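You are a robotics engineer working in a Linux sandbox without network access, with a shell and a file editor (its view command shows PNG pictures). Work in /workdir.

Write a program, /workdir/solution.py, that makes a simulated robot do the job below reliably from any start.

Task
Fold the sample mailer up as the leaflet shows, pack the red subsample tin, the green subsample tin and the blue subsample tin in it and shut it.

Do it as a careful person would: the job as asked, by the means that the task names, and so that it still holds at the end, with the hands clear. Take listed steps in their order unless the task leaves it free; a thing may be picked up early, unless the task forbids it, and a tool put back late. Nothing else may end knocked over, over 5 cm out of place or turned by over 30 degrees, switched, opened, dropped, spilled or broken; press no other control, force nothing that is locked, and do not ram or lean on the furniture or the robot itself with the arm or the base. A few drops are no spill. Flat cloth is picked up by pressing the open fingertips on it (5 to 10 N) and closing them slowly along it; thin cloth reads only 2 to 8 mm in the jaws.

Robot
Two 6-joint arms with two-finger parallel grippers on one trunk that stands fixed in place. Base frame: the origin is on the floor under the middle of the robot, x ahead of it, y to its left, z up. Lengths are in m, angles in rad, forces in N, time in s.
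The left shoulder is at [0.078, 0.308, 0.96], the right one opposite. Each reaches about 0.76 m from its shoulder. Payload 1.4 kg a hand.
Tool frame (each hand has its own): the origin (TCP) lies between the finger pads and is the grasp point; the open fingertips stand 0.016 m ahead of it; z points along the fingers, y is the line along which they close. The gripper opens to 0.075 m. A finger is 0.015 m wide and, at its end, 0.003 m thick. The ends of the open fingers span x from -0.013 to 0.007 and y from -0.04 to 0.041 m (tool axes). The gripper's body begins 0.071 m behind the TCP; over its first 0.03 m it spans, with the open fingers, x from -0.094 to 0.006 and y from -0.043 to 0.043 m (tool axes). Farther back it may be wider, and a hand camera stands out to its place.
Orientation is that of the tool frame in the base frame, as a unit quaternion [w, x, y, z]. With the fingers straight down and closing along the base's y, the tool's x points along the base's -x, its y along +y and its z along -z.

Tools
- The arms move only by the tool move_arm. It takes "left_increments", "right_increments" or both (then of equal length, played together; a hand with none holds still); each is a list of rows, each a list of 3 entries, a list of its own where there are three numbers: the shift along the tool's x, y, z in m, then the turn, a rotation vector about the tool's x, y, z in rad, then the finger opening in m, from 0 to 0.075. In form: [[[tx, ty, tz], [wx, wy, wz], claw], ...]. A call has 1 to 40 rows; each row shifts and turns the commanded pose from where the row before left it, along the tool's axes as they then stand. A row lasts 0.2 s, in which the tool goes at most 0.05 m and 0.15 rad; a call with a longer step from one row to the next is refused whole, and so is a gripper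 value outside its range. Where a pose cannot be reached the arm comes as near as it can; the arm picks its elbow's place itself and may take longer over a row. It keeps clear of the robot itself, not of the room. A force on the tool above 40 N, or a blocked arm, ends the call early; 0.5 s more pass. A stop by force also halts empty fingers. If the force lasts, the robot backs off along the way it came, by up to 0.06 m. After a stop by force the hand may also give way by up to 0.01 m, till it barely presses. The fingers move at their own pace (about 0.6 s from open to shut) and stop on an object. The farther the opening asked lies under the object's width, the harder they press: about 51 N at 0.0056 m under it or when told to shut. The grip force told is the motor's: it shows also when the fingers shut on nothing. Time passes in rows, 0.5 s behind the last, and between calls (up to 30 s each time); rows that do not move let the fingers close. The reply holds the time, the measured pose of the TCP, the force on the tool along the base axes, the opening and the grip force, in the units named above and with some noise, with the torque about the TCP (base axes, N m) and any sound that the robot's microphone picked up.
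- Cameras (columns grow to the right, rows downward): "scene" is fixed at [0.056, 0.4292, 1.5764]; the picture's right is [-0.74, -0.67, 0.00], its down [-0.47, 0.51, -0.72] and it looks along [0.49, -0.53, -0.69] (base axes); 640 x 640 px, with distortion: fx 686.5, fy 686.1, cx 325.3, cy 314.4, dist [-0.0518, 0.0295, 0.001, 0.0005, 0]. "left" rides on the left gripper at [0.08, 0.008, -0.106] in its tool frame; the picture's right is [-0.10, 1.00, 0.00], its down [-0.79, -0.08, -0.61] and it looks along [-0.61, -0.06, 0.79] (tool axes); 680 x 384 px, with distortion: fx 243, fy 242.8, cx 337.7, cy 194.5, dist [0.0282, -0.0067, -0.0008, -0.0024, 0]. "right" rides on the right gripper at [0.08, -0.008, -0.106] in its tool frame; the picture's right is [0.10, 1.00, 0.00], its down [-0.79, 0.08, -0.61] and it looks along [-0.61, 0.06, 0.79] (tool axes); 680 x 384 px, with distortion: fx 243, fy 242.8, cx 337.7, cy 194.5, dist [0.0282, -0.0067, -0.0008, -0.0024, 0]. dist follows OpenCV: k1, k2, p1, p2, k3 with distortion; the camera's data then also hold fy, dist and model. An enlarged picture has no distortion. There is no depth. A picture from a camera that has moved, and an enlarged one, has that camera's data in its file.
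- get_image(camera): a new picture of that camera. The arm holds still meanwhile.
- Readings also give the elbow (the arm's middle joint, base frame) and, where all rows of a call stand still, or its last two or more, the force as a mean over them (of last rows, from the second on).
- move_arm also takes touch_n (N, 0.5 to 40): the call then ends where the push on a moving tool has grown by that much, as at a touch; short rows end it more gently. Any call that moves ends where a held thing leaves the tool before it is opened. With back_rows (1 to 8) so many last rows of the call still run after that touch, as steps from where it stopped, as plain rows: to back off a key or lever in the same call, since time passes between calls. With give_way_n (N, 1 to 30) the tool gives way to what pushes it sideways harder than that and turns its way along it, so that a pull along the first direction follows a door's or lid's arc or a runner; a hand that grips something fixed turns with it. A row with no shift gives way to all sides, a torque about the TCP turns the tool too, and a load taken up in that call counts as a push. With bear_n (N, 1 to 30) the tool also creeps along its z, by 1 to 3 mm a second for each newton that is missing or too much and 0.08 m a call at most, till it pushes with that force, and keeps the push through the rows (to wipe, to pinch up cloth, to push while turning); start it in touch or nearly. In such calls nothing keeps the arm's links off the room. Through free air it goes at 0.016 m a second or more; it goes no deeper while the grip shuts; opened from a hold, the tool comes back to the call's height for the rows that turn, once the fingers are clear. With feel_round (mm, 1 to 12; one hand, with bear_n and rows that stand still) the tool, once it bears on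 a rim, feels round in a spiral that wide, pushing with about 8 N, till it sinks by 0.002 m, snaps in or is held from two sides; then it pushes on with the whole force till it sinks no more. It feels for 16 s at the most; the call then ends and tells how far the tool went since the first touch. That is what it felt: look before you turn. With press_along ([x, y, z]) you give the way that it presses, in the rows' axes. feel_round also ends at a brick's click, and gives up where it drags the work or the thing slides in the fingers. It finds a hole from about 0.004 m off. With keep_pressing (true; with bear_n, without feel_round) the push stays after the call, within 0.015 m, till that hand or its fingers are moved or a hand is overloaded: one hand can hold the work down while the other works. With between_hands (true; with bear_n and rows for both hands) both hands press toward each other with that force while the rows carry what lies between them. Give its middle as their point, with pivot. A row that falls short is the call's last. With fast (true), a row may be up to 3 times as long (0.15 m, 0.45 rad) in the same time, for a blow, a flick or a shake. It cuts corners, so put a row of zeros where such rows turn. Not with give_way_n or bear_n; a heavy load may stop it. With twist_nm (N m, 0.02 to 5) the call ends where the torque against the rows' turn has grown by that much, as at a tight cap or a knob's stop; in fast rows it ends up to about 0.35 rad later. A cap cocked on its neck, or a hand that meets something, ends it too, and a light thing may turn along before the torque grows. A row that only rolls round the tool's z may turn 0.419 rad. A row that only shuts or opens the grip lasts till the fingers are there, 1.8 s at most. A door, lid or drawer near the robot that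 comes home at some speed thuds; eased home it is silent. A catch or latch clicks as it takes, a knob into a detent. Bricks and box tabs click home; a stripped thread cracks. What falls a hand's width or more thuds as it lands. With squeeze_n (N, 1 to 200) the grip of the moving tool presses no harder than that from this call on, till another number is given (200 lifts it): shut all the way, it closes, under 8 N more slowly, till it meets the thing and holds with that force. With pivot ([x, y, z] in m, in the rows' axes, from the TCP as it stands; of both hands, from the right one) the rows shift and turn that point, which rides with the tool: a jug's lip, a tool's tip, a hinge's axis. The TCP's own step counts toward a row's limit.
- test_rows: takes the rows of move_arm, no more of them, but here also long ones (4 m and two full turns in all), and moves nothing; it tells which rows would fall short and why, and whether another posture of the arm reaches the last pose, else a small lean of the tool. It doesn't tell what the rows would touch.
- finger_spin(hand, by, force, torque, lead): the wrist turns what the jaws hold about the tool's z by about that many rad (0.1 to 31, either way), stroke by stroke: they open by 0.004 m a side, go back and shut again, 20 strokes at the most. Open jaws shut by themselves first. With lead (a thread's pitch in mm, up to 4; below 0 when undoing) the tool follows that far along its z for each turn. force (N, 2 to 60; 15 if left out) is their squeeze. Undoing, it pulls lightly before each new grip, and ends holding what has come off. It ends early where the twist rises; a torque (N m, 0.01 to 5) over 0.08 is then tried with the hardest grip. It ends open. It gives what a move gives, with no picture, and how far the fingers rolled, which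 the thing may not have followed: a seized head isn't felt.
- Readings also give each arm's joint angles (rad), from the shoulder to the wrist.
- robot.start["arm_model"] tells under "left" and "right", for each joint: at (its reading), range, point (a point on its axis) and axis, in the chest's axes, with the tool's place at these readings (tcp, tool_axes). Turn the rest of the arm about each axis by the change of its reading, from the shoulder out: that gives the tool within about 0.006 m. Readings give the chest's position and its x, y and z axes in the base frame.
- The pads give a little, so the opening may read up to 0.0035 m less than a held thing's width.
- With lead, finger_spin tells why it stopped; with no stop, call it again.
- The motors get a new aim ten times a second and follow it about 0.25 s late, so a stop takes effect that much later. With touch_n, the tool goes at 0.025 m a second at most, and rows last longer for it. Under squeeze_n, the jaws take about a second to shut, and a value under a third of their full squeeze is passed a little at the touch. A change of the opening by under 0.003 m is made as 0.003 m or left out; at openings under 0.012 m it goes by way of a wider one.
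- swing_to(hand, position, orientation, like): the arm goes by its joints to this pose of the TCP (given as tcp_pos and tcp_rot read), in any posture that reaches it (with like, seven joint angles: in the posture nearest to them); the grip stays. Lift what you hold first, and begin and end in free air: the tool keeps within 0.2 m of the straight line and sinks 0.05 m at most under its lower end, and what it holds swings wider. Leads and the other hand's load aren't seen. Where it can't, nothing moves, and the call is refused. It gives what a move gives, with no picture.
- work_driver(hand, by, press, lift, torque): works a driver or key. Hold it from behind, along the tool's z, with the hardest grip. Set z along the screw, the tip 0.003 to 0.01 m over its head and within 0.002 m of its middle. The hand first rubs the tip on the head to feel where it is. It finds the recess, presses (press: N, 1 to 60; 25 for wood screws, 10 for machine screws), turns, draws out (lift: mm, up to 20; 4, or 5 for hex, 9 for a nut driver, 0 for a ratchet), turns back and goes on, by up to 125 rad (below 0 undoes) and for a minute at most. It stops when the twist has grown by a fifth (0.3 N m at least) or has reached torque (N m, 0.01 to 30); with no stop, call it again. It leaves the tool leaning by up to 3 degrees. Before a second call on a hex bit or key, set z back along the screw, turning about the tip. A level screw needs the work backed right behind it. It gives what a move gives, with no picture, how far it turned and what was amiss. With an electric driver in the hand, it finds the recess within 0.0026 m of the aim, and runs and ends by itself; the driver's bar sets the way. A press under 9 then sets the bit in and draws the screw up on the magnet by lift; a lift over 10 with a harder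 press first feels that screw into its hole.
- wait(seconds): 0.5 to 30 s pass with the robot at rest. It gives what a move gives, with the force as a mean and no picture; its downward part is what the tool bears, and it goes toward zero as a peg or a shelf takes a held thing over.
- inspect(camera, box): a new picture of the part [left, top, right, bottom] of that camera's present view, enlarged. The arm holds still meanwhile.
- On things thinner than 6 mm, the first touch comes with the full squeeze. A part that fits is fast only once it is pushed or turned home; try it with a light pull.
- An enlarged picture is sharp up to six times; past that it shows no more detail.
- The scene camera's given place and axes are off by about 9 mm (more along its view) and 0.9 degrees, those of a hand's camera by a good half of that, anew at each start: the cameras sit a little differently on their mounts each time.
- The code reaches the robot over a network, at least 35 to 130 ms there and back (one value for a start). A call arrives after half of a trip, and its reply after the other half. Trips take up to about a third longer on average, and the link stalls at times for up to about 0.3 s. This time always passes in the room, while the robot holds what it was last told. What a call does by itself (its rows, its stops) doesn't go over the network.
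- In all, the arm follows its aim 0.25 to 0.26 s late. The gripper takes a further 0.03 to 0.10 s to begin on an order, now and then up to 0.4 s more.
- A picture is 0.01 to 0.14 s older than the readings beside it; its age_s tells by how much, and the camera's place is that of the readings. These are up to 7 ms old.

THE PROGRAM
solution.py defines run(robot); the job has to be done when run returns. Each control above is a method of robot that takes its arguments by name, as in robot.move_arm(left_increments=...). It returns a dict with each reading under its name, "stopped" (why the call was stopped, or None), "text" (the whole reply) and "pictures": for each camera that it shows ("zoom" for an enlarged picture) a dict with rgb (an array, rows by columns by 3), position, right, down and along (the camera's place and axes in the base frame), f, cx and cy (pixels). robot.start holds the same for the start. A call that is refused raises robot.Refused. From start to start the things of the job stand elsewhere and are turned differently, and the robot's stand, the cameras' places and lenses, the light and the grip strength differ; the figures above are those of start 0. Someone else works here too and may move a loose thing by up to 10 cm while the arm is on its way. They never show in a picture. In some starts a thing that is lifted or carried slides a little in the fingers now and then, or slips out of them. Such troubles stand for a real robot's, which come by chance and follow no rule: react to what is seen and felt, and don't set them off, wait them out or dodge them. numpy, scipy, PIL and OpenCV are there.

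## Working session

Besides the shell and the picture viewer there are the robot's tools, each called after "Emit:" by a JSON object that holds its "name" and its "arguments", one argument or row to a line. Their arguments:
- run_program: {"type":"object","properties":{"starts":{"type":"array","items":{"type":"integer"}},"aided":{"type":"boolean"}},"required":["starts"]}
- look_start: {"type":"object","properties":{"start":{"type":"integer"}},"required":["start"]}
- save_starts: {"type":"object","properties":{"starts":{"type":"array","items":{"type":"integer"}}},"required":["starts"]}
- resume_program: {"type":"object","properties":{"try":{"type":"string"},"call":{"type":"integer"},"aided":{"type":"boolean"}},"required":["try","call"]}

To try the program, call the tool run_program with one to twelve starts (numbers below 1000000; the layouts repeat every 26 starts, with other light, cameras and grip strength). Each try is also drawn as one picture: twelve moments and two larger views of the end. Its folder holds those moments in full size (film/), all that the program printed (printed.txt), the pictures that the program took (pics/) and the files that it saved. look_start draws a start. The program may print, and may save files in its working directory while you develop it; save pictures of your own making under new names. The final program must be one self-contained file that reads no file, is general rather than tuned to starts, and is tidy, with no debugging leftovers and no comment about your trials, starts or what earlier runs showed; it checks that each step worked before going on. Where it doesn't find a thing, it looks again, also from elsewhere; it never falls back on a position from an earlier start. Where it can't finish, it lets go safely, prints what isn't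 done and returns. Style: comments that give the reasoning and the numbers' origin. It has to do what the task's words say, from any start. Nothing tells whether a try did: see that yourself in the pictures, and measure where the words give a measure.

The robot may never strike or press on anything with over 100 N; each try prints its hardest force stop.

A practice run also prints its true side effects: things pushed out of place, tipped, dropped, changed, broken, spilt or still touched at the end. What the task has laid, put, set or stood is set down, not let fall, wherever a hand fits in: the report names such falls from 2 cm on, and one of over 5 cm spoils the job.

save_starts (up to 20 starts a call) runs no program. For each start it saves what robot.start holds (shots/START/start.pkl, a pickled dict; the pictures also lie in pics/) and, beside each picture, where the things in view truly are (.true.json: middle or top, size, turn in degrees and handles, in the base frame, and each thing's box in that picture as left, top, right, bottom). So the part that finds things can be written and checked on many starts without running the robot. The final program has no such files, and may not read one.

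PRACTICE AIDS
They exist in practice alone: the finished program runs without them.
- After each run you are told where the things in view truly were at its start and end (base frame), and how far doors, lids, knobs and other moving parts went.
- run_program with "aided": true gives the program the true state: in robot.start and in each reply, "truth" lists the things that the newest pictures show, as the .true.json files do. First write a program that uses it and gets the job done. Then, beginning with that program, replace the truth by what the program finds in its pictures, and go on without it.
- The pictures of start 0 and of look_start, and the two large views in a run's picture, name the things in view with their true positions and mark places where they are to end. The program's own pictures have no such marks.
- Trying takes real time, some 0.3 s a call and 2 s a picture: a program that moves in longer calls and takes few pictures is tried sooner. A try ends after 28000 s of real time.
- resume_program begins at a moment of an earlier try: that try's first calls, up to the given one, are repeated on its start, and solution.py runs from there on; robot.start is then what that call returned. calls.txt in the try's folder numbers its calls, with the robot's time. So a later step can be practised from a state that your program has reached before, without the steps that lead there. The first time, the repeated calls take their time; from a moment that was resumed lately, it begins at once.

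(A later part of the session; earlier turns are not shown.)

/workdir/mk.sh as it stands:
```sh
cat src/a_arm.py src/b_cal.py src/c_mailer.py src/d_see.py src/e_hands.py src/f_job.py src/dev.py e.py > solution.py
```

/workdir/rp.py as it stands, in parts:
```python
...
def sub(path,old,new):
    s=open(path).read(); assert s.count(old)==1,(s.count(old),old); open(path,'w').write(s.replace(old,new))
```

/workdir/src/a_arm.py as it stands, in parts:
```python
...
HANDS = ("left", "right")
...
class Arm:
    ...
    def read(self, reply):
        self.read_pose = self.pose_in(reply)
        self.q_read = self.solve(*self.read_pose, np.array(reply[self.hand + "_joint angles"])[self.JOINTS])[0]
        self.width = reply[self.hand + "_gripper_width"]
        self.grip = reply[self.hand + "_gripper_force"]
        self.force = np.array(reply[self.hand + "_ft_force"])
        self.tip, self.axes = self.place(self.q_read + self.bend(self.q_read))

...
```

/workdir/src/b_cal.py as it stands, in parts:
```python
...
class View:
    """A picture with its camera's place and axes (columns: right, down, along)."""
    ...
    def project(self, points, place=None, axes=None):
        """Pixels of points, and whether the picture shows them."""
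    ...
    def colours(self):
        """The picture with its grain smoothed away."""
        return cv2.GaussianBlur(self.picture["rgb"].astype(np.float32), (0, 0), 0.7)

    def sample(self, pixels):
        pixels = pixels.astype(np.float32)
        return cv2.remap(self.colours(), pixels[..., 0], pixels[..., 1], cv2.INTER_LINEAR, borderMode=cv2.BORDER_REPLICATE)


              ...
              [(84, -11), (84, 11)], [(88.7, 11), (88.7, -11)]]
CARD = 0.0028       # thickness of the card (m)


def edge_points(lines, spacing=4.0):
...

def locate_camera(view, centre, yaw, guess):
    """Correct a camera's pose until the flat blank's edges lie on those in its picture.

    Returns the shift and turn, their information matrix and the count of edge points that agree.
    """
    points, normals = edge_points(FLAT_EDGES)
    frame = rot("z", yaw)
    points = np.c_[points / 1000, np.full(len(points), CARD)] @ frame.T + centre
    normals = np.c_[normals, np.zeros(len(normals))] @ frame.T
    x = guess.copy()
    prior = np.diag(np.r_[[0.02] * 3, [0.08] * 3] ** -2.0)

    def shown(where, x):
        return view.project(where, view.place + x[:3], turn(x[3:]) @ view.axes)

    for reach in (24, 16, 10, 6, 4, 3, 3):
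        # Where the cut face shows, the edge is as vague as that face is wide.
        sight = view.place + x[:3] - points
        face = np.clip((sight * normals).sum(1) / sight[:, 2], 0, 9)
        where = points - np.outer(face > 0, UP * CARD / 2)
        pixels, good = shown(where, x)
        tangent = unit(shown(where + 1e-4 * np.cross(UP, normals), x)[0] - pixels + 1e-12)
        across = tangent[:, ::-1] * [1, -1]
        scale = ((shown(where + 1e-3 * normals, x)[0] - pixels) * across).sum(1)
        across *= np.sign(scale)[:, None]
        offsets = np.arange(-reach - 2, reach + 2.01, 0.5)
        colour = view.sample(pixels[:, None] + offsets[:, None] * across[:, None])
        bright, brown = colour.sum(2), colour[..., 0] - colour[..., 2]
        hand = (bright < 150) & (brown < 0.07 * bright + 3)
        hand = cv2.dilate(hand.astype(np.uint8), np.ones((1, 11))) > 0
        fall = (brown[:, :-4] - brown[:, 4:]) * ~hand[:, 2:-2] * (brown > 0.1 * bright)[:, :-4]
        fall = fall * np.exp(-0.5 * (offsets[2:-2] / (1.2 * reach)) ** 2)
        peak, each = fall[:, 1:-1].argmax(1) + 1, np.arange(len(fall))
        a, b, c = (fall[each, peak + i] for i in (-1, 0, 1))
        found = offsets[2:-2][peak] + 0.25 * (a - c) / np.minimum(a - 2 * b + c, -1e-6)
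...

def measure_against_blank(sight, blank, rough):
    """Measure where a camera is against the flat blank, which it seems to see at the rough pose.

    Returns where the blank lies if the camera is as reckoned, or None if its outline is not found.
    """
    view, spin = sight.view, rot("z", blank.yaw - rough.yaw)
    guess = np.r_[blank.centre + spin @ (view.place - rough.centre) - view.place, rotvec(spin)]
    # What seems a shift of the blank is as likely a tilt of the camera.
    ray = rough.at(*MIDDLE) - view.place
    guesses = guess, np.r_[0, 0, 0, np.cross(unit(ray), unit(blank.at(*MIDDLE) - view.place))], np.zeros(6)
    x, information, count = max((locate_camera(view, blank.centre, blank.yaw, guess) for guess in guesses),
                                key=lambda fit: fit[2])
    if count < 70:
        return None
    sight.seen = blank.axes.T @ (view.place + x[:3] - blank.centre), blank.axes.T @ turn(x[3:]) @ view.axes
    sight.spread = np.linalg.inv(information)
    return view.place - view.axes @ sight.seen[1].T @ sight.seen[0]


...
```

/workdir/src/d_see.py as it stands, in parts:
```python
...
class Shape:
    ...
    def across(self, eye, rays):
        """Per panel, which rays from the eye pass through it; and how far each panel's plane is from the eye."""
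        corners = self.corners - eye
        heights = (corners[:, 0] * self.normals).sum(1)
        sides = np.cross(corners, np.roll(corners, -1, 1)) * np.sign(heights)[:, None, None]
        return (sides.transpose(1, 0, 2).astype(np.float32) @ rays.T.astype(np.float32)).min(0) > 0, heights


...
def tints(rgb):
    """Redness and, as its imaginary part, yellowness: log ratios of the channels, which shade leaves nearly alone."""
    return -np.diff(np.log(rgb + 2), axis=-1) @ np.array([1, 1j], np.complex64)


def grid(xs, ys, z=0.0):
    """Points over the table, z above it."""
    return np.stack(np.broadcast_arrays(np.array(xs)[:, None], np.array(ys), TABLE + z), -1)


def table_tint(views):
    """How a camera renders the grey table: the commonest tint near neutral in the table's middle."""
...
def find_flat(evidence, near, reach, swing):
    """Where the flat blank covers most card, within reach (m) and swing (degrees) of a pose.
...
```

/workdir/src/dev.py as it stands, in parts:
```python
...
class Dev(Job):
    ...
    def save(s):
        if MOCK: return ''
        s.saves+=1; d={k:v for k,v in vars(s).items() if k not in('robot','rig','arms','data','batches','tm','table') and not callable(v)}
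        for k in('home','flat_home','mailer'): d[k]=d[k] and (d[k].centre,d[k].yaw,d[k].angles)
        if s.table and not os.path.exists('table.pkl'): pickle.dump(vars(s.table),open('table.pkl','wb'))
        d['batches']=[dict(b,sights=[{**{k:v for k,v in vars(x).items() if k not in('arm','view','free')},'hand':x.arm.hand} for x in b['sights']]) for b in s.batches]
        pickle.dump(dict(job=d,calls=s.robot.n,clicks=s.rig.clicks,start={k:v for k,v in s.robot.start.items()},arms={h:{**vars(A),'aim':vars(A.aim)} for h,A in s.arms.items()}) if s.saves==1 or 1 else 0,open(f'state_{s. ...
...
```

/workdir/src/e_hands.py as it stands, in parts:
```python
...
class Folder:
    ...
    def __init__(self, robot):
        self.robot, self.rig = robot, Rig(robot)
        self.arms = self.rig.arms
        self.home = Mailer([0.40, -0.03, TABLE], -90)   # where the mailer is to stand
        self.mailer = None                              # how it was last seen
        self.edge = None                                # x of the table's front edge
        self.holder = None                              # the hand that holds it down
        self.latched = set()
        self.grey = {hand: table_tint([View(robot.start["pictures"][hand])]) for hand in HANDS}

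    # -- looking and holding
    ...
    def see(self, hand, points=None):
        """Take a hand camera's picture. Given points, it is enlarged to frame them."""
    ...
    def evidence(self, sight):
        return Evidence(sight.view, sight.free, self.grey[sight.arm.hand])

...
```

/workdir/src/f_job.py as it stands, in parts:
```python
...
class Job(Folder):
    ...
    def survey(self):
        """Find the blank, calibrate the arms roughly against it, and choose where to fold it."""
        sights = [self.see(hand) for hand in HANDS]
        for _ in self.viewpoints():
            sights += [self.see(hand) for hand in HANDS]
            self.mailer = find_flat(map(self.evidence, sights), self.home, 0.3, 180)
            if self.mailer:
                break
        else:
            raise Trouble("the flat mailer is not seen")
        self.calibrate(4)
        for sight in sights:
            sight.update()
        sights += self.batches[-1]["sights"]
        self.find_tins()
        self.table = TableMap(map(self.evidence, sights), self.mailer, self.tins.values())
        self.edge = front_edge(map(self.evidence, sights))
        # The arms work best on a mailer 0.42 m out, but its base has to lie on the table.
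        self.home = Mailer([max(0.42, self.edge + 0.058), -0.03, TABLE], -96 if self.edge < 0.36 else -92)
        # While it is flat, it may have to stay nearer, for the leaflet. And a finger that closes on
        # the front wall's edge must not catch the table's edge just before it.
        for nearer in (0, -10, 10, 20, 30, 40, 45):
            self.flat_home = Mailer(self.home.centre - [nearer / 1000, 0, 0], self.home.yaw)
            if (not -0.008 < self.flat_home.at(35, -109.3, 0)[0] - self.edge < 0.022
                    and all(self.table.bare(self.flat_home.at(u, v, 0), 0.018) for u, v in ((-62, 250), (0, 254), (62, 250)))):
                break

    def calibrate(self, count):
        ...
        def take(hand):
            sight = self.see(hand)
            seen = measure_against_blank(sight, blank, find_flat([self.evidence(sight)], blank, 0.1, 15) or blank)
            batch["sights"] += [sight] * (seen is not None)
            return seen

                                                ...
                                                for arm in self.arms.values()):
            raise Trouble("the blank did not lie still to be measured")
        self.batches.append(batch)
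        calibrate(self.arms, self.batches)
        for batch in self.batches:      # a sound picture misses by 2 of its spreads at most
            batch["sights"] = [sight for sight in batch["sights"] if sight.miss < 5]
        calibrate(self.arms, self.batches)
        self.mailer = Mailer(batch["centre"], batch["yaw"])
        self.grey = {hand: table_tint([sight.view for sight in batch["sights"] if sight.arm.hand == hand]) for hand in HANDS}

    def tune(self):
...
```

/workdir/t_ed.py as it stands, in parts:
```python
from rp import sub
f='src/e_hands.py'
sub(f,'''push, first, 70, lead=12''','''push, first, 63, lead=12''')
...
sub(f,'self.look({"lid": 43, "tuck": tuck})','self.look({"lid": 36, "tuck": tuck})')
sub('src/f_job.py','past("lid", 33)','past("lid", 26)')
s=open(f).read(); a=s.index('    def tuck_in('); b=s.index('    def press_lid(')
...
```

```bash
cd /workdir; cat src/d_see.py
```

```text
# ---------------------------------------------------------------- seeing the folds

def outline_samples(spacing=8.0):
    """Points along both faces' edges of all panels: panel, place (mm), direction, and whether on its crease."""
    rows = []
    for number, (name, (parent, way, crease, outline)) in enumerate(PANELS.items()):
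        children = [(way, crease) for mother, way, crease, _ in PANELS.values() if mother == name]
        for a, b in zip(np.array(outline), np.roll(outline, -1, 0)):
            count, middle = max(1, round(np.linalg.norm(b - a) / spacing)), (a + b) / 2
            if not any(abs(middle @ way - crease) < 0.5 for way, crease in children):
                creased = parent is not None and abs(middle @ way - crease) < 0.5
                rows += [(number, [*(a + (b - a) * (k + 0.5) / count), face], [*(b - a) / count, 0], creased)
                         for k in range(count) for face in (1.4, -1.4)]
    return [np.array(column) for column in zip(*rows)]


EDGE_PANEL, EDGE_PLACE, EDGE_ALONG, EDGE_CREASED = outline_samples()
# Every outline is given ten corners, by splitting its last side, so that all are worked on at once.
OUTLINES = np.array([[(*corner, 0) for corner in [*outline, *np.linspace(outline[-1], outline[0], 12 - len(outline))[1:-1]]]
                     for *_, outline in PANELS.values()]) / 1000


class Shape:
    """The mailer's panels and edges in the base frame."""

    def __init__(self, mailer):
        axes, origins = (np.array(column) for column in zip(*map(mailer.frame, PANELS)))
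        self.corners = OUTLINES @ axes.transpose(0, 2, 1) + origins[:, None]
        self.normals = axes[:, :, 2]
        self.points = np.einsum("nij,nj->ni", axes[EDGE_PANEL], EDGE_PLACE / 1000) + origins[EDGE_PANEL]
        self.along = np.einsum("nij,nj->ni", axes[EDGE_PANEL], EDGE_ALONG / 1000)
        # A crease shows as an edge only once it is bent, and less surely than a cut.
        bent = np.abs([mailer.angles[name] for name in PANELS])[EDGE_PANEL]
        self.weights = np.where(EDGE_CREASED, np.clip((bent - 15) / 30, 0, 0.7), 1)

    def across(self, eye, rays):
        """Per panel, which rays from the eye pass through it; and how far each panel's plane is from the eye."""
        corners = self.corners - eye
        heights = (corners[:, 0] * self.normals).sum(1)
        sides = np.cross(corners, np.roll(corners, -1, 1)) * np.sign(heights)[:, None, None]
        return (sides.transpose(1, 0, 2).astype(np.float32) @ rays.T.astype(np.float32)).min(0) > 0, heights


def hand_hulls(arm, own):
    """Convex point sets that hold a hand's fingers and body, and for the other hand its wrist and camera."""
    def box(*spans):
        return np.array(list(itertools.product(*spans))) / 1000

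    half = arm.width * 500
    parts = [np.concatenate([box((8, wide), (side * (half - 2), side * (half + thick)), (back,)) for back, wide, thick in pair])
             for side in (1, -1) for pair in (((3, -8, 4), (-40, -42, 15)), ((-40, -42, 15), (-62, -96, 29)))]
    parts.append(box((12, -96), (-50, 50), (-68, -110)))
    if not own:
        parts += [box((-38, 38), (-38, 38), (-100, -280)), box((0, 108), (-24, 24), (-112, -155))]
    return [arm.tip + part @ arm.axes.T for part in parts]


def tints(rgb):
    """Redness and, as its imaginary part, yellowness: log ratios of the channels, which shade leaves nearly alone."""
    return -np.diff(np.log(rgb + 2), axis=-1) @ np.array([1, 1j], np.complex64)


def grid(xs, ys, z=0.0):
    """Points over the table, z above it."""
    return np.stack(np.broadcast_arrays(np.array(xs)[:, None], np.array(ys), TABLE + z), -1)


def table_tint(views):
    """How a camera renders the grey table: the commonest tint near neutral in the table's middle."""
    colours = []
    for view in views:
        pixels, shown = view.project(grid(np.arange(0.42, 0.62, 0.01), np.arange(-0.45, 0.4, 0.01)))
        colours.append(view.sample(pixels)[shown])
    colours = np.concatenate(colours)
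    tint, grey = tints(colours[(colours.min(1) > 65) & (colours.max(1) < 235)]), 0.03 + 0.1j
    for window in (0.2, 0.15, 0.1, 0.07):
        grey = np.append(tint[np.abs(tint - grey) < window], grey).mean()
    return np.complex64(grey)


class Evidence:
    """What a picture says of where there is card and where edges run."""

    def __init__(self, view, free, grey):
        self.view, self.free, rgb = view, free, view.colours()
        smooth = cv2.GaussianBlur(rgb, (0, 0), 1.6)
        self.tint, self.bright = tints(rgb) - grey, rgb.max(2)
        tint, bright = tints(smooth) - grey, smooth[..., 1]
        # By this measure card is 0.09 to 0.2 browner than the table; floor and walls 0.04, the table's rim 0.3.
        brown = tint.real - 0.3 * tint.imag
        exposed = np.clip(np.minimum(bright - 12, 252 - smooth[..., 0]) / 25, 0, 1)
        self.card = np.clip(np.minimum(brown - 0.055, 0.24 - brown) / 0.025, -1, 1) * exposed * self.free
        row, column = np.nonzero(self.card[3::7, 3::7])
        self.rays, self.ray_card = view.rays(7 * np.c_[column, row] + 3), self.card[3::7, 3::7][row, column]
        # Slopes of brightness and of redness, as shares of the steepest slope nearby.
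        slopes = np.dstack([cv2.Sobel(image, cv2.CV_32F, *order, scale=1 / 8) for image in (
            np.log(cv2.GaussianBlur(rgb.mean(2), (0, 0), 0.8) + 10), 2 * tint.real * bright / (bright + 25))
            for order in ((1, 0), (0, 1))])
        steep = np.linalg.norm(slopes, axis=2)
        self.slopes = slopes / (cv2.dilate(steep, np.ones((7, 7))) + 0.012 + 2 * np.median(steep))[..., None]

    def at(self, points, *images):
        """Whether points show, clear of the hands, and the images' values there (else 0)."""
        pixels, shown = self.view.project(points)
        column, row = np.moveaxis((pixels + 0.5) * shown[..., None], -1, 0).astype(int)
        shown &= self.free[row, column] > 0
        return [shown] + [image[row, column] * shown for image in images]

    def edges(self, shape, eye, offsets):
        """The edge points that the picture shows, with their normals in it and their weights; and
        for offsets along the normals, how many pixels those are and how clear an edge runs there."""
        pixels, shown = self.view.project(shape.points, eye)
        index = np.flatnonzero(shown & (shape.weights > 0))
        index = index[self.free[tuple(pixels[index, ::-1].astype(int).T)] > 0]
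        rays = shape.points[index] - eye
        through, heights = shape.across(eye, rays)
        index = index[~(through & ((shape.normals @ rays.T - heights[:, None]) * np.sign(heights)[:, None] > 0.0005)).any(0)]
        points, pixels = shape.points[index], pixels[index].astype(np.float32)
        along = (10 * (self.view.project(points + 0.1 * shape.along[index], eye)[0] - pixels)).astype(np.float32)
        length = np.linalg.norm(along, axis=1) + 1e-3
        normal = np.c_[along[:, 1], -along[:, 0]] / length[:, None]
        # What is near the camera shows a millimetre's error as more pixels.
        shifts = np.outer(offsets, np.maximum(1, self.view.picture["f"] / 1500 / np.linalg.norm(points - eye, axis=1))).astype(np.float32)
        where = pixels + shifts[..., None] * normal
        slopes = cv2.remap(self.slopes, where[..., 0], where[..., 1], cv2.INTER_LINEAR) if len(index) else where[..., [0] * 4]
        clear = np.hypot((slopes[..., :2] * normal).sum(2), (slopes[..., 2:] * normal).sum(2))
        # Edges that fall on the same line of the picture share their weight.
        crowd = 1
        for way in (along / length[:, None] ** 2, normal / (shifts[-1] + 1.5)[:, None]):
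            crowd = crowd * np.maximum(0, 1 - np.abs(pixels @ way.T - (pixels * way).sum(1)))
        weights = shape.weights[index] * np.minimum(length / 8, 1) / crowd.sum(1)
        return index, normal, weights, shifts, clear * (1 - 0.3 * (offsets / offsets[-1])[:, None] ** 2)

    def score(self, shape, eye, reach):
        _, _, weights, _, clear = self.edges(shape, eye, np.linspace(-reach, reach, 5))
        return 0.15 * self.ray_card @ shape.across(eye, self.rays)[0].any(0) + 2.2 * weights @ (clear.max(0) - 0.35)


# Turning a panel while the next one out keeps its bearing.
COUPLES = [("back", "lid"), ("lid", "tuck")] + [(f"{hand} {a}", f"{hand} {b}") for hand in HANDS
                                               for a, b in (("outer", "top"), ("outer", "inner"), ("top", "inner"))]


class Fit:
    """The search for the pose and angles that explain the pictures best.

    It works on x, the departure from a guess: u and v (mm), yaw and the creases
    (degrees), and how far each camera truly lies from where it is reckoned (mm).
    """

    def __init__(self, evidence, guess, expected, fixed):
        self.evidence, self.guess = evidence, guess
        self.names = [name for name in PANELS if name != "base" and name not in fixed]
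        self.worked = [name for name in self.names if name in expected]
        # A crease that was left alone has seldom moved by more than a few degrees.
        self.spread = np.r_[15, 15, 6, [12 if name in expected else 4 for name in self.names], [1.5] * 3 * len(evidence)]
        self.weight = np.r_[2, 2, 2, [1.5 if name in expected else 3 for name in self.names], [4] * 3 * len(evidence)]
        self.unit = dict(zip(["u", "v", "yaw", *self.names], np.eye(len(self.spread))))
        self.x, self.reach, self.top = 0 * self.spread, None, None

    def mailer(self, x):
        angles = {name: self.guess.angles[name] + change for name, change in zip(self.names, x[3:])}
        return Mailer(self.guess.at(x[0], x[1], 0), self.guess.yaw + x[2], {**self.guess.angles, **angles})

    def eyes(self, x):
        return [evidence.view.place + slip / 1000 for evidence, slip in zip(self.evidence, x[len(self.unit):].reshape(-1, 3))]

    def score(self, x):
        shape = Shape(self.mailer(x))
        return (sum(evidence.score(shape, eye, self.reach) for evidence, eye in zip(self.evidence, self.eyes(x)))
                - self.weight @ np.log1p((x / self.spread) ** 2) - 3000 * max(0, TABLE - 0.001 - shape.corners[..., 2].min()))

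    def within(self, reach):
        """Go on with edges counting within so many pixels."""
        self.reach = reach
        self.top = self.score(self.x)

    def consider(self, xs):
        scores = [self.score(x) for x in xs]
        better = max(scores) > self.top
        if better:
            self.top, self.x = max(scores), xs[int(np.argmax(scores))]
        return better

    def climb(self, *sizes):
        """Shift and turn the whole mailer in steps of so many mm, for as long as that helps.
        It is also shifted under its upright lid, whose middle is 130 and 90 mm from these creases."""
        ways = [self.unit["u"], self.unit["v"], self.unit["yaw"] / 2] + [
            self.unit["v"] + math.degrees(1 / lever) * self.unit[name]
            for name, lever in (("back", 130), ("lid", 90)) if name in self.worked]
        for size in sizes:
            steps = size * np.array(ways)
            while self.consider(self.x + np.r_[steps, -steps]):
                pass

    def scan(self, names, span):
        """Try each of these creases over a span of degrees. Returns whether one has moved far."""
        before = self.x
        for change in [self.unit[name] for name in names] + [self.unit[a] - self.unit[b] for a, b in COUPLES if {a, b} <= set(names)]:
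            self.consider(self.x + np.outer(np.arange(-span, span + 1, 4), change))
        return np.abs(self.x - before).max() > 6

    def drawn(self, x, reach):
        """One least-squares step that draws the edge points to the clearest edges near them."""
        shape = Shape(self.mailer(x))
        motion = np.array([Shape(self.mailer(x + 0.1 * unit)).points - shape.points for unit in self.unit.values()]) * 10
        stiffness = self.weight / (self.spread ** 2 + x ** 2)
        normal, right_side = np.diag(stiffness), -stiffness * x
        for number, (evidence, eye) in enumerate(zip(self.evidence, self.eyes(x))):
            index, across, weights, shifts, clear = evidence.edges(shape, eye, np.linspace(-reach, reach, 13))
            points = shape.points[index] + np.r_[np.zeros((1, 3)), np.eye(3) * 1e-4][:, None]
            pixels = evidence.view.project(points, eye)[0]
            gain = ((pixels[1:] - pixels[0]) * across).sum(2) * 1e4      # pixels along the normal per m
            slopes = np.zeros((len(x), len(index)))
            slopes[:len(motion)] = np.einsum("knj,jn->kn", motion[:, index], gain)
            slopes[len(motion) + 3 * number:][:3] = -gain / 1000
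            weights = weights * np.maximum(clear.max(0) - 0.3, 0) / shifts[-1] ** 2 * 3
            normal += slopes * weights @ slopes.T
            right_side += slopes @ (weights * shifts[clear.argmax(0), np.arange(len(index))])
        return x + np.linalg.solve(normal, right_side)

    def refine(self, *reaches):
        steps = [self.x]
        for reach in reaches:
            steps.append(self.drawn(steps[-1], reach))
        self.consider(steps[2:])

    def run(self):
        self.within(5)
        self.scan(self.worked, 60)
        self.climb(12, 6)
        self.scan(self.worked, 60)
        self.climb(6, 3)
        self.within(3)
        self.refine(8, 8, 6, 6, 4, 4)
        for _ in range(2):
            moved = self.scan(self.names, 48) | self.scan(self.worked, 108)
            self.refine(5, 4, 4, 3, 3)
            if not moved:
                break
        self.within(1.5)
        self.refine(3, 3, 2, 2, 2)
        return self

    def agreement(self):
        """The share of the fitted edges that lie on edges in the pictures."""
        shape, offsets = Shape(self.mailer(self.x)), np.linspace(-2, 2, 5)
        edges = [evidence.edges(shape, eye, offsets) for evidence, eye in zip(self.evidence, self.eyes(self.x))]
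        return sum(weights @ (clear.max(0) > 0.35) for _, _, weights, _, clear in edges) / (3 + sum(edge[2].sum() for edge in edges))


def find_flat(evidence, near, reach, swing):
    """Where the flat blank covers most card, within reach (m) and swing (degrees) of a pose.

    The cameras need not be calibrated: each may see it 20 mm from where the others do.
    """
    step, half, count = 0.005, 56, round(reach / 0.005)
    offsets = np.arange(-half - count, half + count + 1) * step
    table = grid(*(near.at(*MIDDLE)[:2, None] + offsets))
    maps = [each.at(table, each.card)[1].astype(np.float32) for each in evidence]
    best = -np.inf, None, None
    for yaw in near.yaw + np.arange(-swing, swing + 1, 3):
        blank = np.zeros((2 * half + 1,) * 2, np.float32)
        for corners in (OUTLINES - MIDDLE / 1000) @ rot("z", yaw).T:
            cv2.fillConvexPoly(blank, np.round(corners[:, 1::-1] / step + half).astype(np.int32), 1)
        covers = [cv2.matchTemplate(each, blank, cv2.TM_CCORR) for each in maps]
        cover = sum(0.2 * each + 0.8 * cv2.dilate(each, np.ones((9, 9))) for each in covers)
        best = max(best, (cover.max(), wrap(yaw), np.unravel_index(cover.argmax(), cover.shape)))
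    cover, yaw, (row, column) = best
    if cover < 0.25 * blank.sum():
        return None
    return Mailer(table[row + half, column + half] - rot("z", yaw) @ MIDDLE / 1000, yaw)


# ---------------------------------------------------------------- seeing the table and the tins

def front_edge(evidence):
    """The x of the table's front edge before the robot, found by its wooden rim, which is 10 mm wide."""
    xs, ys, counts = np.arange(0.19, 0.45, 0.002), np.arange(-0.4, 0.35, 0.01), 0
    lines = np.array([grid(xs, ys) + np.outer(slant * (ys + 0.05), [1, 0, 0]) for slant in np.arange(-0.08, 0.081, 0.01)])
    for each in evidence:
        shown, tint, bright = each.at(lines, each.tint, each.bright)
        counts += ((tint.real > 0.3)[:, :-4] & (shown & (np.abs(tint) < 0.15) & (bright > 50))[:, 4:]).sum(2)
    counts = np.array([np.convolve(row, [1, 2, 3, 2, 1], "same") for row in counts])
    if counts.max() < 200:
        raise Trouble("the table's edge is not seen")
    return xs[counts.max(0).argmax() + 2] - 0.01


class TableMap:
    """The table as the first pictures showed it, leaving out what the blank and the tins then covered."""

    def __init__(self, evidence, blank, tins):
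        points = grid(np.arange(0.2, 0.8, 0.005), np.arange(-0.62, 0.47, 0.005))
        flat = blank.flat("base", points)
        covered = np.any([within(outline, flat, -9) for *_, outline in PANELS.values()]
                         + [np.linalg.norm(points - tin, axis=-1) < 0.045 for tin in tins], 0)
        self.points = points[~covered]
        self.layers = [each.at(self.points, each.tint, each.bright) for each in evidence]

    def bare(self, spot, radius):
        """Whether some picture shows nothing but plain table round a spot."""
        near = np.linalg.norm(self.points - spot, axis=1) <= radius
        return not near.any() or any(
            shown[near].all() and np.abs(tint[near]).max() < 0.13 and bright[near].min() > max(50, 0.72 * bright[near].max())
            for shown, tint, bright in self.layers)


# A tin is 42 mm wide and 19 high. Its lid has this tint against the table, round a white label 30 mm wide.
TIN_TOP = 0.019
LID_TINTS = {"red": 0.87 + 0.2j, "green": -0.43 + 0.48j, "blue": -0.31 - 0.5j}
COLOURS = tuple(LID_TINTS)


def lid_mask(evidence, colour):
    share = evidence.tint / LID_TINTS[colour]
    return (share.real > 0.38) & (np.abs(share.imag) < 0.45 * share.real) & (evidence.bright > 30) & (evidence.free > 0)


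def tin_guesses(evidence, colour):
    """The places on the table where a picture has a patch of a lid's colour and about its size, likeliest first."""
    view, guesses = evidence.view, []
    mask = cv2.morphologyEx(lid_mask(evidence, colour).astype(np.uint8), cv2.MORPH_CLOSE, np.ones((3, 3)))
    for outline in cv2.findContours(mask, cv2.RETR_EXTERNAL, cv2.CHAIN_APPROX_NONE)[0]:
        middle, sides, _ = cv2.minAreaRect(outline)
        ray = view.rays(np.array([middle]))[0]
        depth = (TABLE + 0.015 - view.place[2]) / min(ray[2], -1e-3)
        x, y, _ = view.place + depth * ray
        length, width = np.array([max(sides), min(sides)]) * depth / view.picture["f"]
        if 0.2 < x < 0.9 and -0.7 < y < 0.6 and 0.02 < length < 0.085 and width > 0.006:
            guesses.append((abs(length - 0.046), x, y))
    return [np.array([x, y, TABLE]) for _, x, y in sorted(guesses)]


def round_tin(point):
    """A square round the lid of a tin that stands at this point."""
    return point + np.array([[x, y, TIN_TOP] for x in (-0.05, 0.05) for y in (-0.05, 0.05)])


def tin_near(evidence, colour, guess):
    """Where within 35 mm of a guess a coloured ring lies round a plain label, and how plainly (up to 1)."""
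    steps = np.arange(-56, 57) / 1000
    shown, lid = evidence.at(grid(guess[0] + steps, guess[1] + steps, guess[2] - TABLE + TIN_TOP), lid_mask(evidence, colour))
    radius = np.hypot(*np.mgrid[-21:22, -21:22])

    def share(image, region):
        return cv2.matchTemplate(image.astype(np.float32), (region / region.sum()).astype(np.float32), cv2.TM_CCORR)

    ring, label = (radius > 15.5) & (radius < 21), radius < 14.5
    plain = (share(lid, ring) - 1.5 * share(lid, label)) / np.maximum(share(shown, ring), 0.7)
    best = np.unravel_index(plain.argmax(), plain.shape)
    return guess + np.r_[np.array(best) - 35, 0] / 1000, plain.max()
```

```bash
cd /workdir; python3 - <<'E'
from PIL import Image
import glob
fs=['004_left','005_right','008_left','009_right','013_left','015_left','018_left','020_left','024_right','027_right','030_right','032_right']
W=440;H=248
im=Image.new('RGB',(W*3,H*4))
for i,f in enumerate(fs): im.paste(Image.open(f'runs/141_start113/pics/{f}.png').resize((W,H)),(i%3*W,i//3*H))
im.save('v/m.png')
E
cat runs/141_start113/pics/008_left.json | head -c 900; ls runs/141_start113
```

```text
{"position": [0.2401, 0.2399, 1.0402], "right": [-0.0561, 0.9816, -0.1826], "down": [0.7172, 0.1669, 0.6765], "along": [0.6946, -0.093, -0.7134], "f": 243.0, "cx": 337.7, "cy": 194.5, "fy": 242.8, "dist": [0.0282, -0.0067, -0.0008, -0.0024, 0], "model": "radial", "age_s": 0.038}calls.txt
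film
film.png
log.txt
moves.pkl
pics
printed.txt
solution.py
state_0.pkl
state_113.pkl
state_141.pkl
state_169.pkl
state_197.pkl
state_225.pkl
state_253.pkl
state_29.pkl
state_57.pkl
state_85.pkl
```

View /workdir/v/m.png

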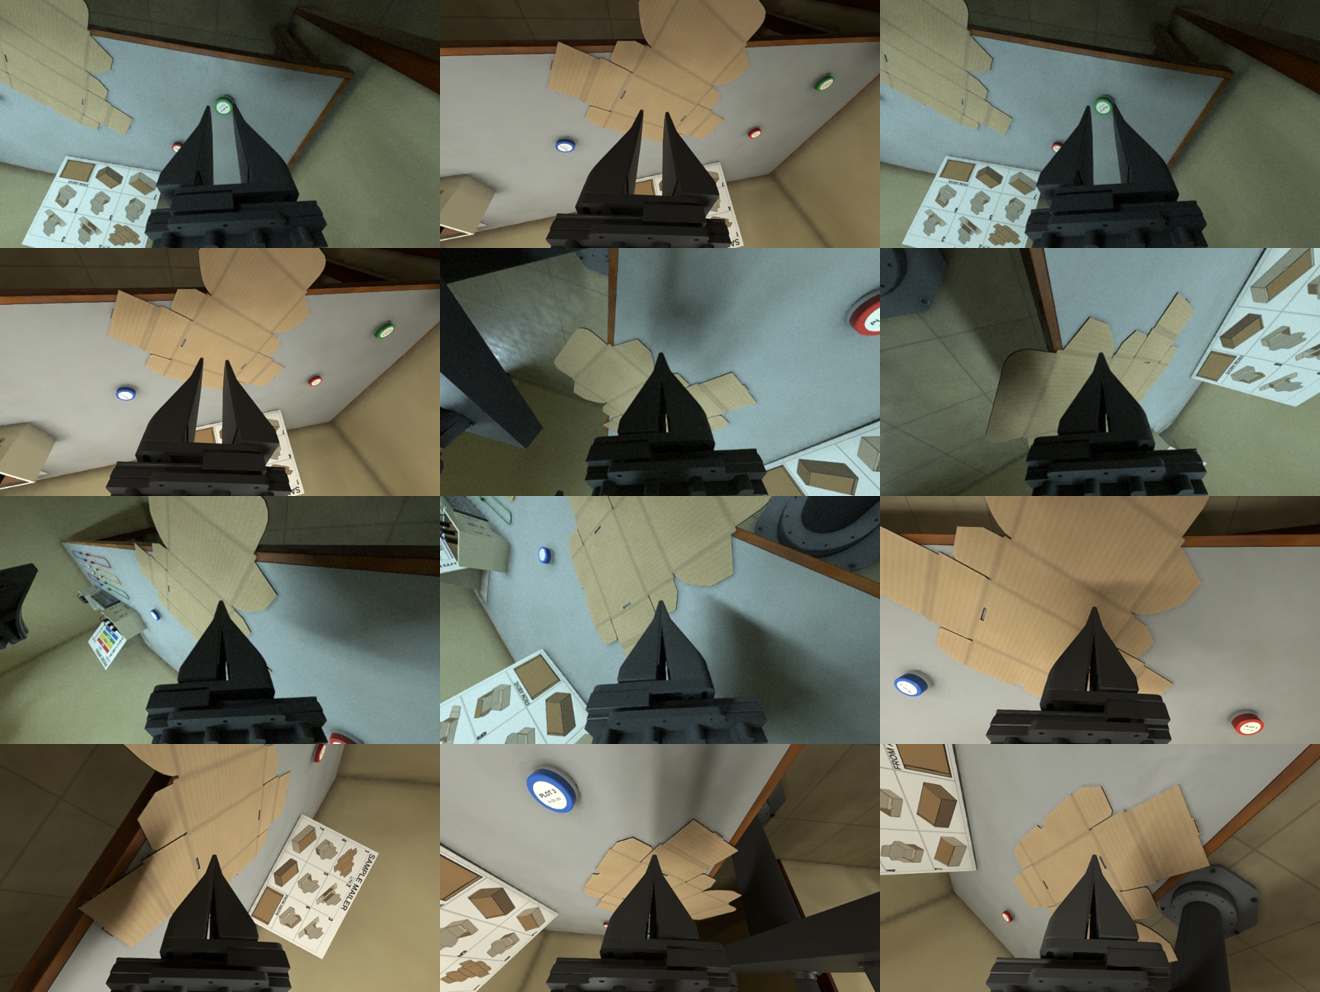

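```bash
cd /workdir; cat > cast.py <<'E'
import glob,pickle,json,sys
import numpy as np
from PIL import Image
exec(''.join(open(f'src/{f}.py').read() for f in 'a_arm b_cal c_mailer d_see'.split()))
def load(p):
    d=json.load(open(p[:-4]+'.json')); d['rgb']=np.array(Image.open(p).convert('RGB')); return View(d)
if __name__=='__main__':
    seen={}
    for r in sorted(glob.glob('runs/*_start*')):
        n=int(r.split('start')[1].split('_')[0])
        if n in seen: continue
        try: seen[n]=[(table_tint([v]),np.median(v.picture['rgb'][100:200,200:480].max(2))) for v in (load(f'{r}/pics/000_{h}.png') for h in HANDS)]
        except Exception as e: pass
    g=[(t,n,h,b) for n,x in seen.items() for h,(t,b) in zip(HANDS,x)]
    print(len(g)); a=np.array([x[0] for x in g]); print(a.mean(),a.real.std(),a.imag.std())
    for t,n,h,b in sorted(g,key=lambda x:x[0].real+x[0].imag)[:8]+sorted(g,key=lambda x:x[0].real+x[0].imag)[-5:]: print(n,h,np.round(t,2),b)
    print([ (np.round(t,2),b) for t,b in seen[113]])
E
python3 cast.py
```

```text
126
(0.041732643+0.13522364j) 0.03501548 0.038203277
40 right (-0.07+0.05j) 179.0
96 left (-0.03+0.04j) 120.0
108 left (-0.03+0.04j) 181.0
85 right (-0.05+0.07j) 155.0
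62 left (-0.02+0.06j) 135.0
46 right (-0+0.07j) 161.0
108 right (-0.01+0.07j) 170.0
2 right (0.01+0.06j) 192.0
94 left (0.13+0.18j) 204.0
103 right (0.12+0.18j) 211.0
30 left (0.12+0.2j) 173.0
36 left (0.11+0.21j) 188.0
55 left (0.14+0.19j) 107.0
[(np.complex64(-0.02+0.22j), np.float64(116.0)), (np.complex64(0.1j), np.float64(163.0))]
```

```bash
cd /workdir; python3 - <<'E'
from cast import *
import glob
rows=[]
seen=set()
for r in sorted(glob.glob('runs/*_start*')):
    n=int(r.split('start')[1].split('_')[0])
    if n in seen: continue
    try: vs=[load(f'{r}/pics/000_{h}.png') for h in HANDS]
    except Exception: continue
    seen.add(n)
    for h,v in zip(HANDS,vs):
        pixels, shown = v.project(grid(np.arange(0.42, 0.62, 0.01), np.arange(-0.45, 0.4, 0.01)))
        c=v.sample(pixels)[shown]; c=c[(c.min(1)>65)&(c.max(1)<235)]; t=tints(c)
        # mode
        d=np.abs(t[:,None]-t[None,:]); k=(d<.05).sum(1); m=t[d[k.argmax()]<.06].mean()
        rows.append((n,h,table_tint([v]),m,k.max()/len(t),len(t)))
for x in rows:
    if abs(x[2]-x[3])>.03 : print(x[0],x[1],np.round(x[2],2),np.round(x[3],2),round(x[4],2),x[5])
print(np.percentile([x[4] for x in rows],[0,5,50]))
im=Image.new('RGB',(1360,384))
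for i,h in enumerate(HANDS): im.paste(Image.open(f'runs/141_start113/pics/000_{h}.png'),(680*i,0))
im.save('v/m.png')
E
```

```text
17 right 0.1j (0.16+0.32j) 0.5 1124
55 left (0.14+0.19j) (0.28+0.41j) 0.55 964
81 right (0.05+0.14j) (0.2+0.38j) 0.54 819
113 left (-0.02+0.22j) (-0.17+0j) 0.62 1165
77 left (0.02+0.13j) (0.17+0.35j) 0.51 1161
[0.49644128 0.51472722 0.62846703]
```

View /workdir/v/m.png

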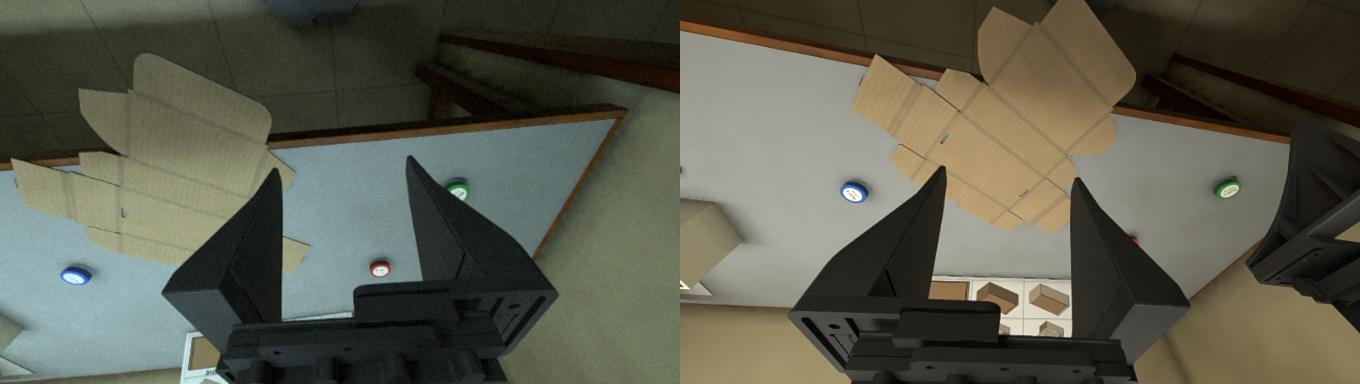

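```bash
cd /workdir; cat rp.py; python3 - <<'E'
from rp import sub
sub('src/d_see.py','''    """How a camera renders the grey table: the commonest tint near neutral in the table's middle."""
''','''    """How a camera renders the grey table. In the table's middle it and the card are the commonest tints."""
''')
sub('src/d_see.py','''    tint, grey = tints(colours[(colours.min(1) > 65) & (colours.max(1) < 235)]), 0.03 + 0.1j
    for window in (0.2, 0.15, 0.1, 0.07):
        grey = np.append(tint[np.abs(tint - grey) < window], grey).mean()
''','''    tint = np.append(tints(colours[(colours.min(1) > 50) & (colours.max(1) < 240)]), USUAL_GREY)
    apart = tint[::5, None] - tint      # the card is 0.15 redder and 0.23 yellower than the table
    grey = tint[::5][((np.abs(apart) < 0.06).sum(1) - 2 * (np.abs(apart - 0.15 - 0.23j) < 0.06).sum(1)).argmax()]
    for window in (0.1, 0.1, 0.07):
        grey = np.append(tint[np.abs(tint - grey) < window], grey).mean()
''')
sub('src/b_cal.py','''CARD = 0.0028       # thickness of the card (m)
''','''CARD = 0.0028       # thickness of the card (m)
USUAL_GREY = 0.04 + 0.135j      # the table's tint (see tints) in a camera with no colour cast
''')
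sub('src/b_cal.py','def locate_camera(view, centre, yaw, guess):','def locate_camera(view, grey, centre, yaw, guess):')
sub('src/b_cal.py','''    prior = np.diag(np.r_[[0.02] * 3, [0.08] * 3] ** -2.0)

    def shown''','''    prior = np.diag(np.r_[[0.02] * 3, [0.08] * 3] ** -2.0)
    balance = np.exp([(USUAL_GREY - grey).real, 0, (grey - USUAL_GREY).imag])

    def shown''')
sub('src/b_cal.py','colour = view.sample(pixels[:, None] + offsets[:, None] * across[:, None])','colour = view.sample(pixels[:, None] + offsets[:, None] * across[:, None]) * balance')
sub('src/b_cal.py','def measure_against_blank(sight, blank, rough):','def measure_against_blank(sight, grey, blank, rough):')
sub('src/b_cal.py','max((locate_camera(view, blank.centre, blank.yaw, guess) for guess in guesses),','max((locate_camera(view, grey, blank.centre, blank.yaw, guess) for guess in guesses),')
sub('src/f_job.py','''            seen = measure_against_blank(sight, blank, find_flat([self.evidence(sight)], blank, 0.1, 15) or blank)
''','''            rough = find_flat([self.evidence(sight)], blank, 0.1, 15) or blank
            seen = measure_against_blank(sight, self.grey[hand], blank, rough)
''')
E
python3 - <<'E'
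from cast import *
import glob
old={}
exec(''.join(open(f'old/src_141/{f}.py').read() for f in 'a_arm b_cal c_mailer d_see'.split()),old)
rng=np.random.default_rng(0); seen=set(); worst=[]
for r in sorted(glob.glob('runs/*_start*'))[::-1]:
    n=int(r.split('start')[1].split('_')[0])
    if n in seen: continue
    try: vs=[load(f'{r}/pics/000_{h}.png') for h in HANDS]
    except Exception: continue
    seen.add(n)
    for h,v in zip(HANDS,vs):
        a,b=table_tint([v]),old['table_tint']([v])
        if abs(a-b)>.012: print(n,h,np.round(a,3),np.round(b,3))
        rgb=v.picture['rgb']
        for k in range(4):
            c=rng.uniform(-.25,.25,2); gain=np.exp([c[0],0,-c[1]]); gain=gain/gain.mean()*rng.uniform(.7,1.15)
            v.picture['rgb']=np.clip(rgb*gain,0,255).astype(np.uint8)
            worst.append((abs(table_tint([v])-a-c[0]-1j*c[1]),n,h,np.round(c,2),np.round(gain,2)))
print(len(worst)); [print(w) for w in sorted(worst,key=lambda w:-w[0])[:8]]
E
```

```text
import re
def rep(path,name,new):
    s=open(path).read(); a=s.index('def '+name+'('); m=re.search(r'\n(?=\S)',s[a:]); b=a+m.end() if m else len(s)
    open(path,'w').write(s[:a]+new.strip('\n')+'\n'+s[b:])
def sub(path,old,new):
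    s=open(path).read(); assert s.count(old)==1,(s.count(old),old); open(path,'w').write(s.replace(old,new))
113 left (-0.172+0.003j) (-0.015+0.219j)
43 left (0.044+0.108j) (0.036+0.095j)
504
(np.float64(0.2462542246518201), 6, 'left', array([-0.17,  0.15]), array([0.93, 1.09, 0.94]))
(np.float64(0.24413867090412983), 6, 'left', array([-0.11,  0.15]), array([0.77, 0.85, 0.73]))
(np.float64(0.18528102004937458), 43, 'left', array([ 0.05, -0.24]), array([0.81, 0.77, 0.98]))
(np.float64(0.18407442179910907), 43, 'left', array([ 0.03, -0.07]), array([0.9 , 0.87, 0.94]))
(np.float64(0.02245646174101654), 94, 'left', array([ 0.06, -0.06]), array([1.17, 1.1 , 1.17]))
(np.float64(0.01861634175337488), 94, 'left', array([0.24, 0.09]), array([1.19, 0.94, 0.85]))
(np.float64(0.015683233612718155), 103, 'right', array([ 0.15, -0.01]), array([1.26, 1.08, 1.09]))
(np.float64(0.01249678052706684), 120, 'right', array([0.21, 0.23]), array([0.87, 0.7 , 0.55]))
```

```bash
cd /workdir; python3 - <<'E'
from cast import *
import glob
im=Image.new('RGB',(1360,384))
for i,n in enumerate((6,43)):
    r=sorted(glob.glob(f'runs/*_start{n}'))[-1]
    v=load(f'{r}/pics/000_left.png'); im.paste(Image.fromarray(v.picture['rgb']),(680*i,0))
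    pixels, shown = v.project(grid(np.arange(0.42, 0.62, 0.01), np.arange(-0.45, 0.4, 0.01)))
    c=v.sample(pixels)[shown]; print(len(c),np.percentile(c[:,1],[5,25,50,75,95]).round()); 
    for lo in (65,50,35):
        d=c[(c.min(1)>lo)&(c.max(1)<240)]; t=tints(d); g=table_tint([v]); print(lo,len(t),(abs(t-g)<.06).sum(),(abs(t-g-.15-.23j)<.06).sum(),np.round(g,2))
im.save('v/m.png')
E
```

```text
1215 [ 20.  33. 185. 202. 221.]
65 482 248 220 (0.08+0.16j)
50 486 248 222 (0.08+0.16j)
35 489 248 222 (0.08+0.16j)
1305 [ 35. 207. 230. 247. 255.]
65 231 200 6 (0.04+0.11j)
50 331 292 7 (0.04+0.11j)
35 355 300 7 (0.04+0.11j)
```

View /workdir/v/m.png

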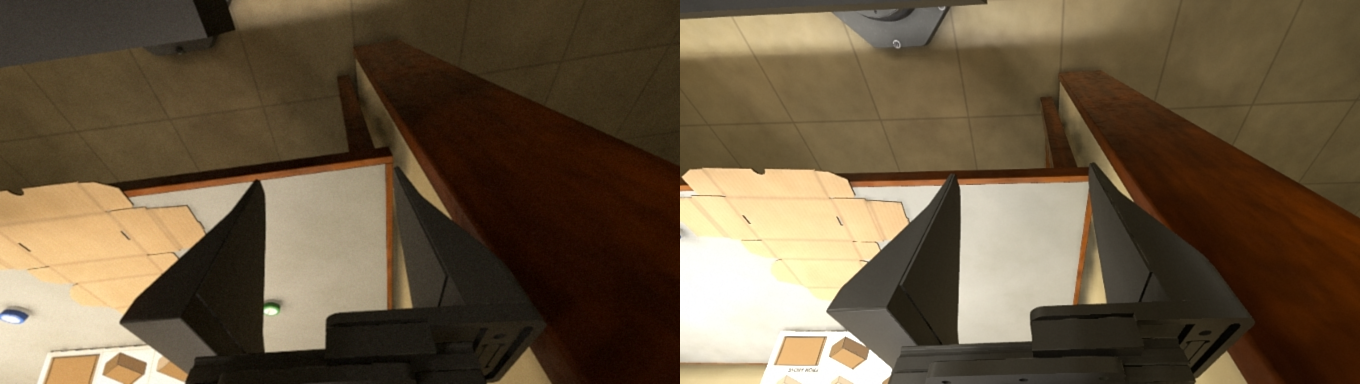

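```bash
cd /workdir; python3 - <<'E'
from rp import sub
sub('src/e_hands.py','''        self.grey = {hand: table_tint([View(robot.start["pictures"][hand])]) for hand in HANDS}
''','''        self.grey = {}                                  # how each hand's camera renders the table
''')
sub('src/f_job.py','''        self.grey = {hand: table_tint([sight.view for sight in batch["sights"] if sight.arm.hand == hand]) for hand in HANDS}
''','''        self.learn_colours(batch["sights"])

    def learn_colours(self, sights):
        self.grey = {hand: table_tint([sight.view for sight in sights if sight.arm.hand == hand]) for hand in HANDS}
''')
sub('src/f_job.py','''            sights += [self.see(hand) for hand in HANDS]
            self.mailer = find_flat''','''            sights += [self.see(hand) for hand in HANDS]
            self.learn_colours(sights)
            self.mailer = find_flat''')
E
grep -n "pack the" runs/141_start120/log.txt | head -1; sed -n '/pack the red/,$p' runs/141_start120/log.txt | cut -c1-220; echo; sed -n '/pack the red/,$p' runs/141_start111/log.txt | cut -c1-220
```

```text
81:565 pack the red tin
565 pack the red tin
   grip L22 tip-0,-1 w40.6
   579 M-2,3,2    
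   593 M-3,3,1    
   tins(5) r[ 0 -3] g[-1  1] b[-1  1] @[-42   0]
598 pack the green tin
   grip L14 tip-7,7 w40.6
   612 M-4,3,1    
  FAR 622 right hand out of reach, approached as far as the arm can row 1 (row 1: the arm can't take that pose from this posture; short by 0.0 m and 0.052 rad)
   swing 623 l [ 0 -1  0] 0.8
   swing 624 r [0 0 0] 0.8
  TROUBLE 624 an arm fell short of its way pack/set_in/jaws/send
   630 M-1,1,1    
   tins(5) r[-2 -2] g[-126  441] b[ 0 -1] @[-42   1] @[7 3]
635 pack the blue tin
   grip L6 tip1,-1 w41.0
   649 M-2,1,1    
  STOP 659 row 2 (right hand): force at 40 N (the readin
   swing 660 l [0 0 0] 0.8
   swing 661 r [0 0 0] 0.7
  TROUBLE 661 stopped in row 2 (right hand): the force on t pack/set_in/jaws/send
   667 M3,-1,1    
   no green 671 0.49
   no green 676 0.48
   no green 680 0.49
   no green 684 0.47
   no green 695 0.48
   no green 700 0.48
   no green 704 0.48
   no green 708 0.47
   no green 719 0.49
   no green 724 0.48
   no green 728 0.48
   no green 732 0.48
GIVEN UP the green tin is not seen
MB 196 calls 732 pics 189 time 1208 real 1267

516 pack the red tin
   no red 520 0.00
  TROUBLE 520 the red tin is not where it was 0.0716 0.02 pack/set_in/pick_tin/pick_tin
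   526 M-5,2,-0    
   no red 529 0.41
   no green 531 0.60
   tins(10) r[-89 -27] g[-2  1] b[0 0]
536 pack the red tin
   grip L6 tip5,-5 w40.8
  TROUBLE 553 the mailer is not seen pack/set_in/look/measure/measure
GIVEN UP the mailer is not seen
MB 216 calls 629 pics 178 time 1390 real 1681
```

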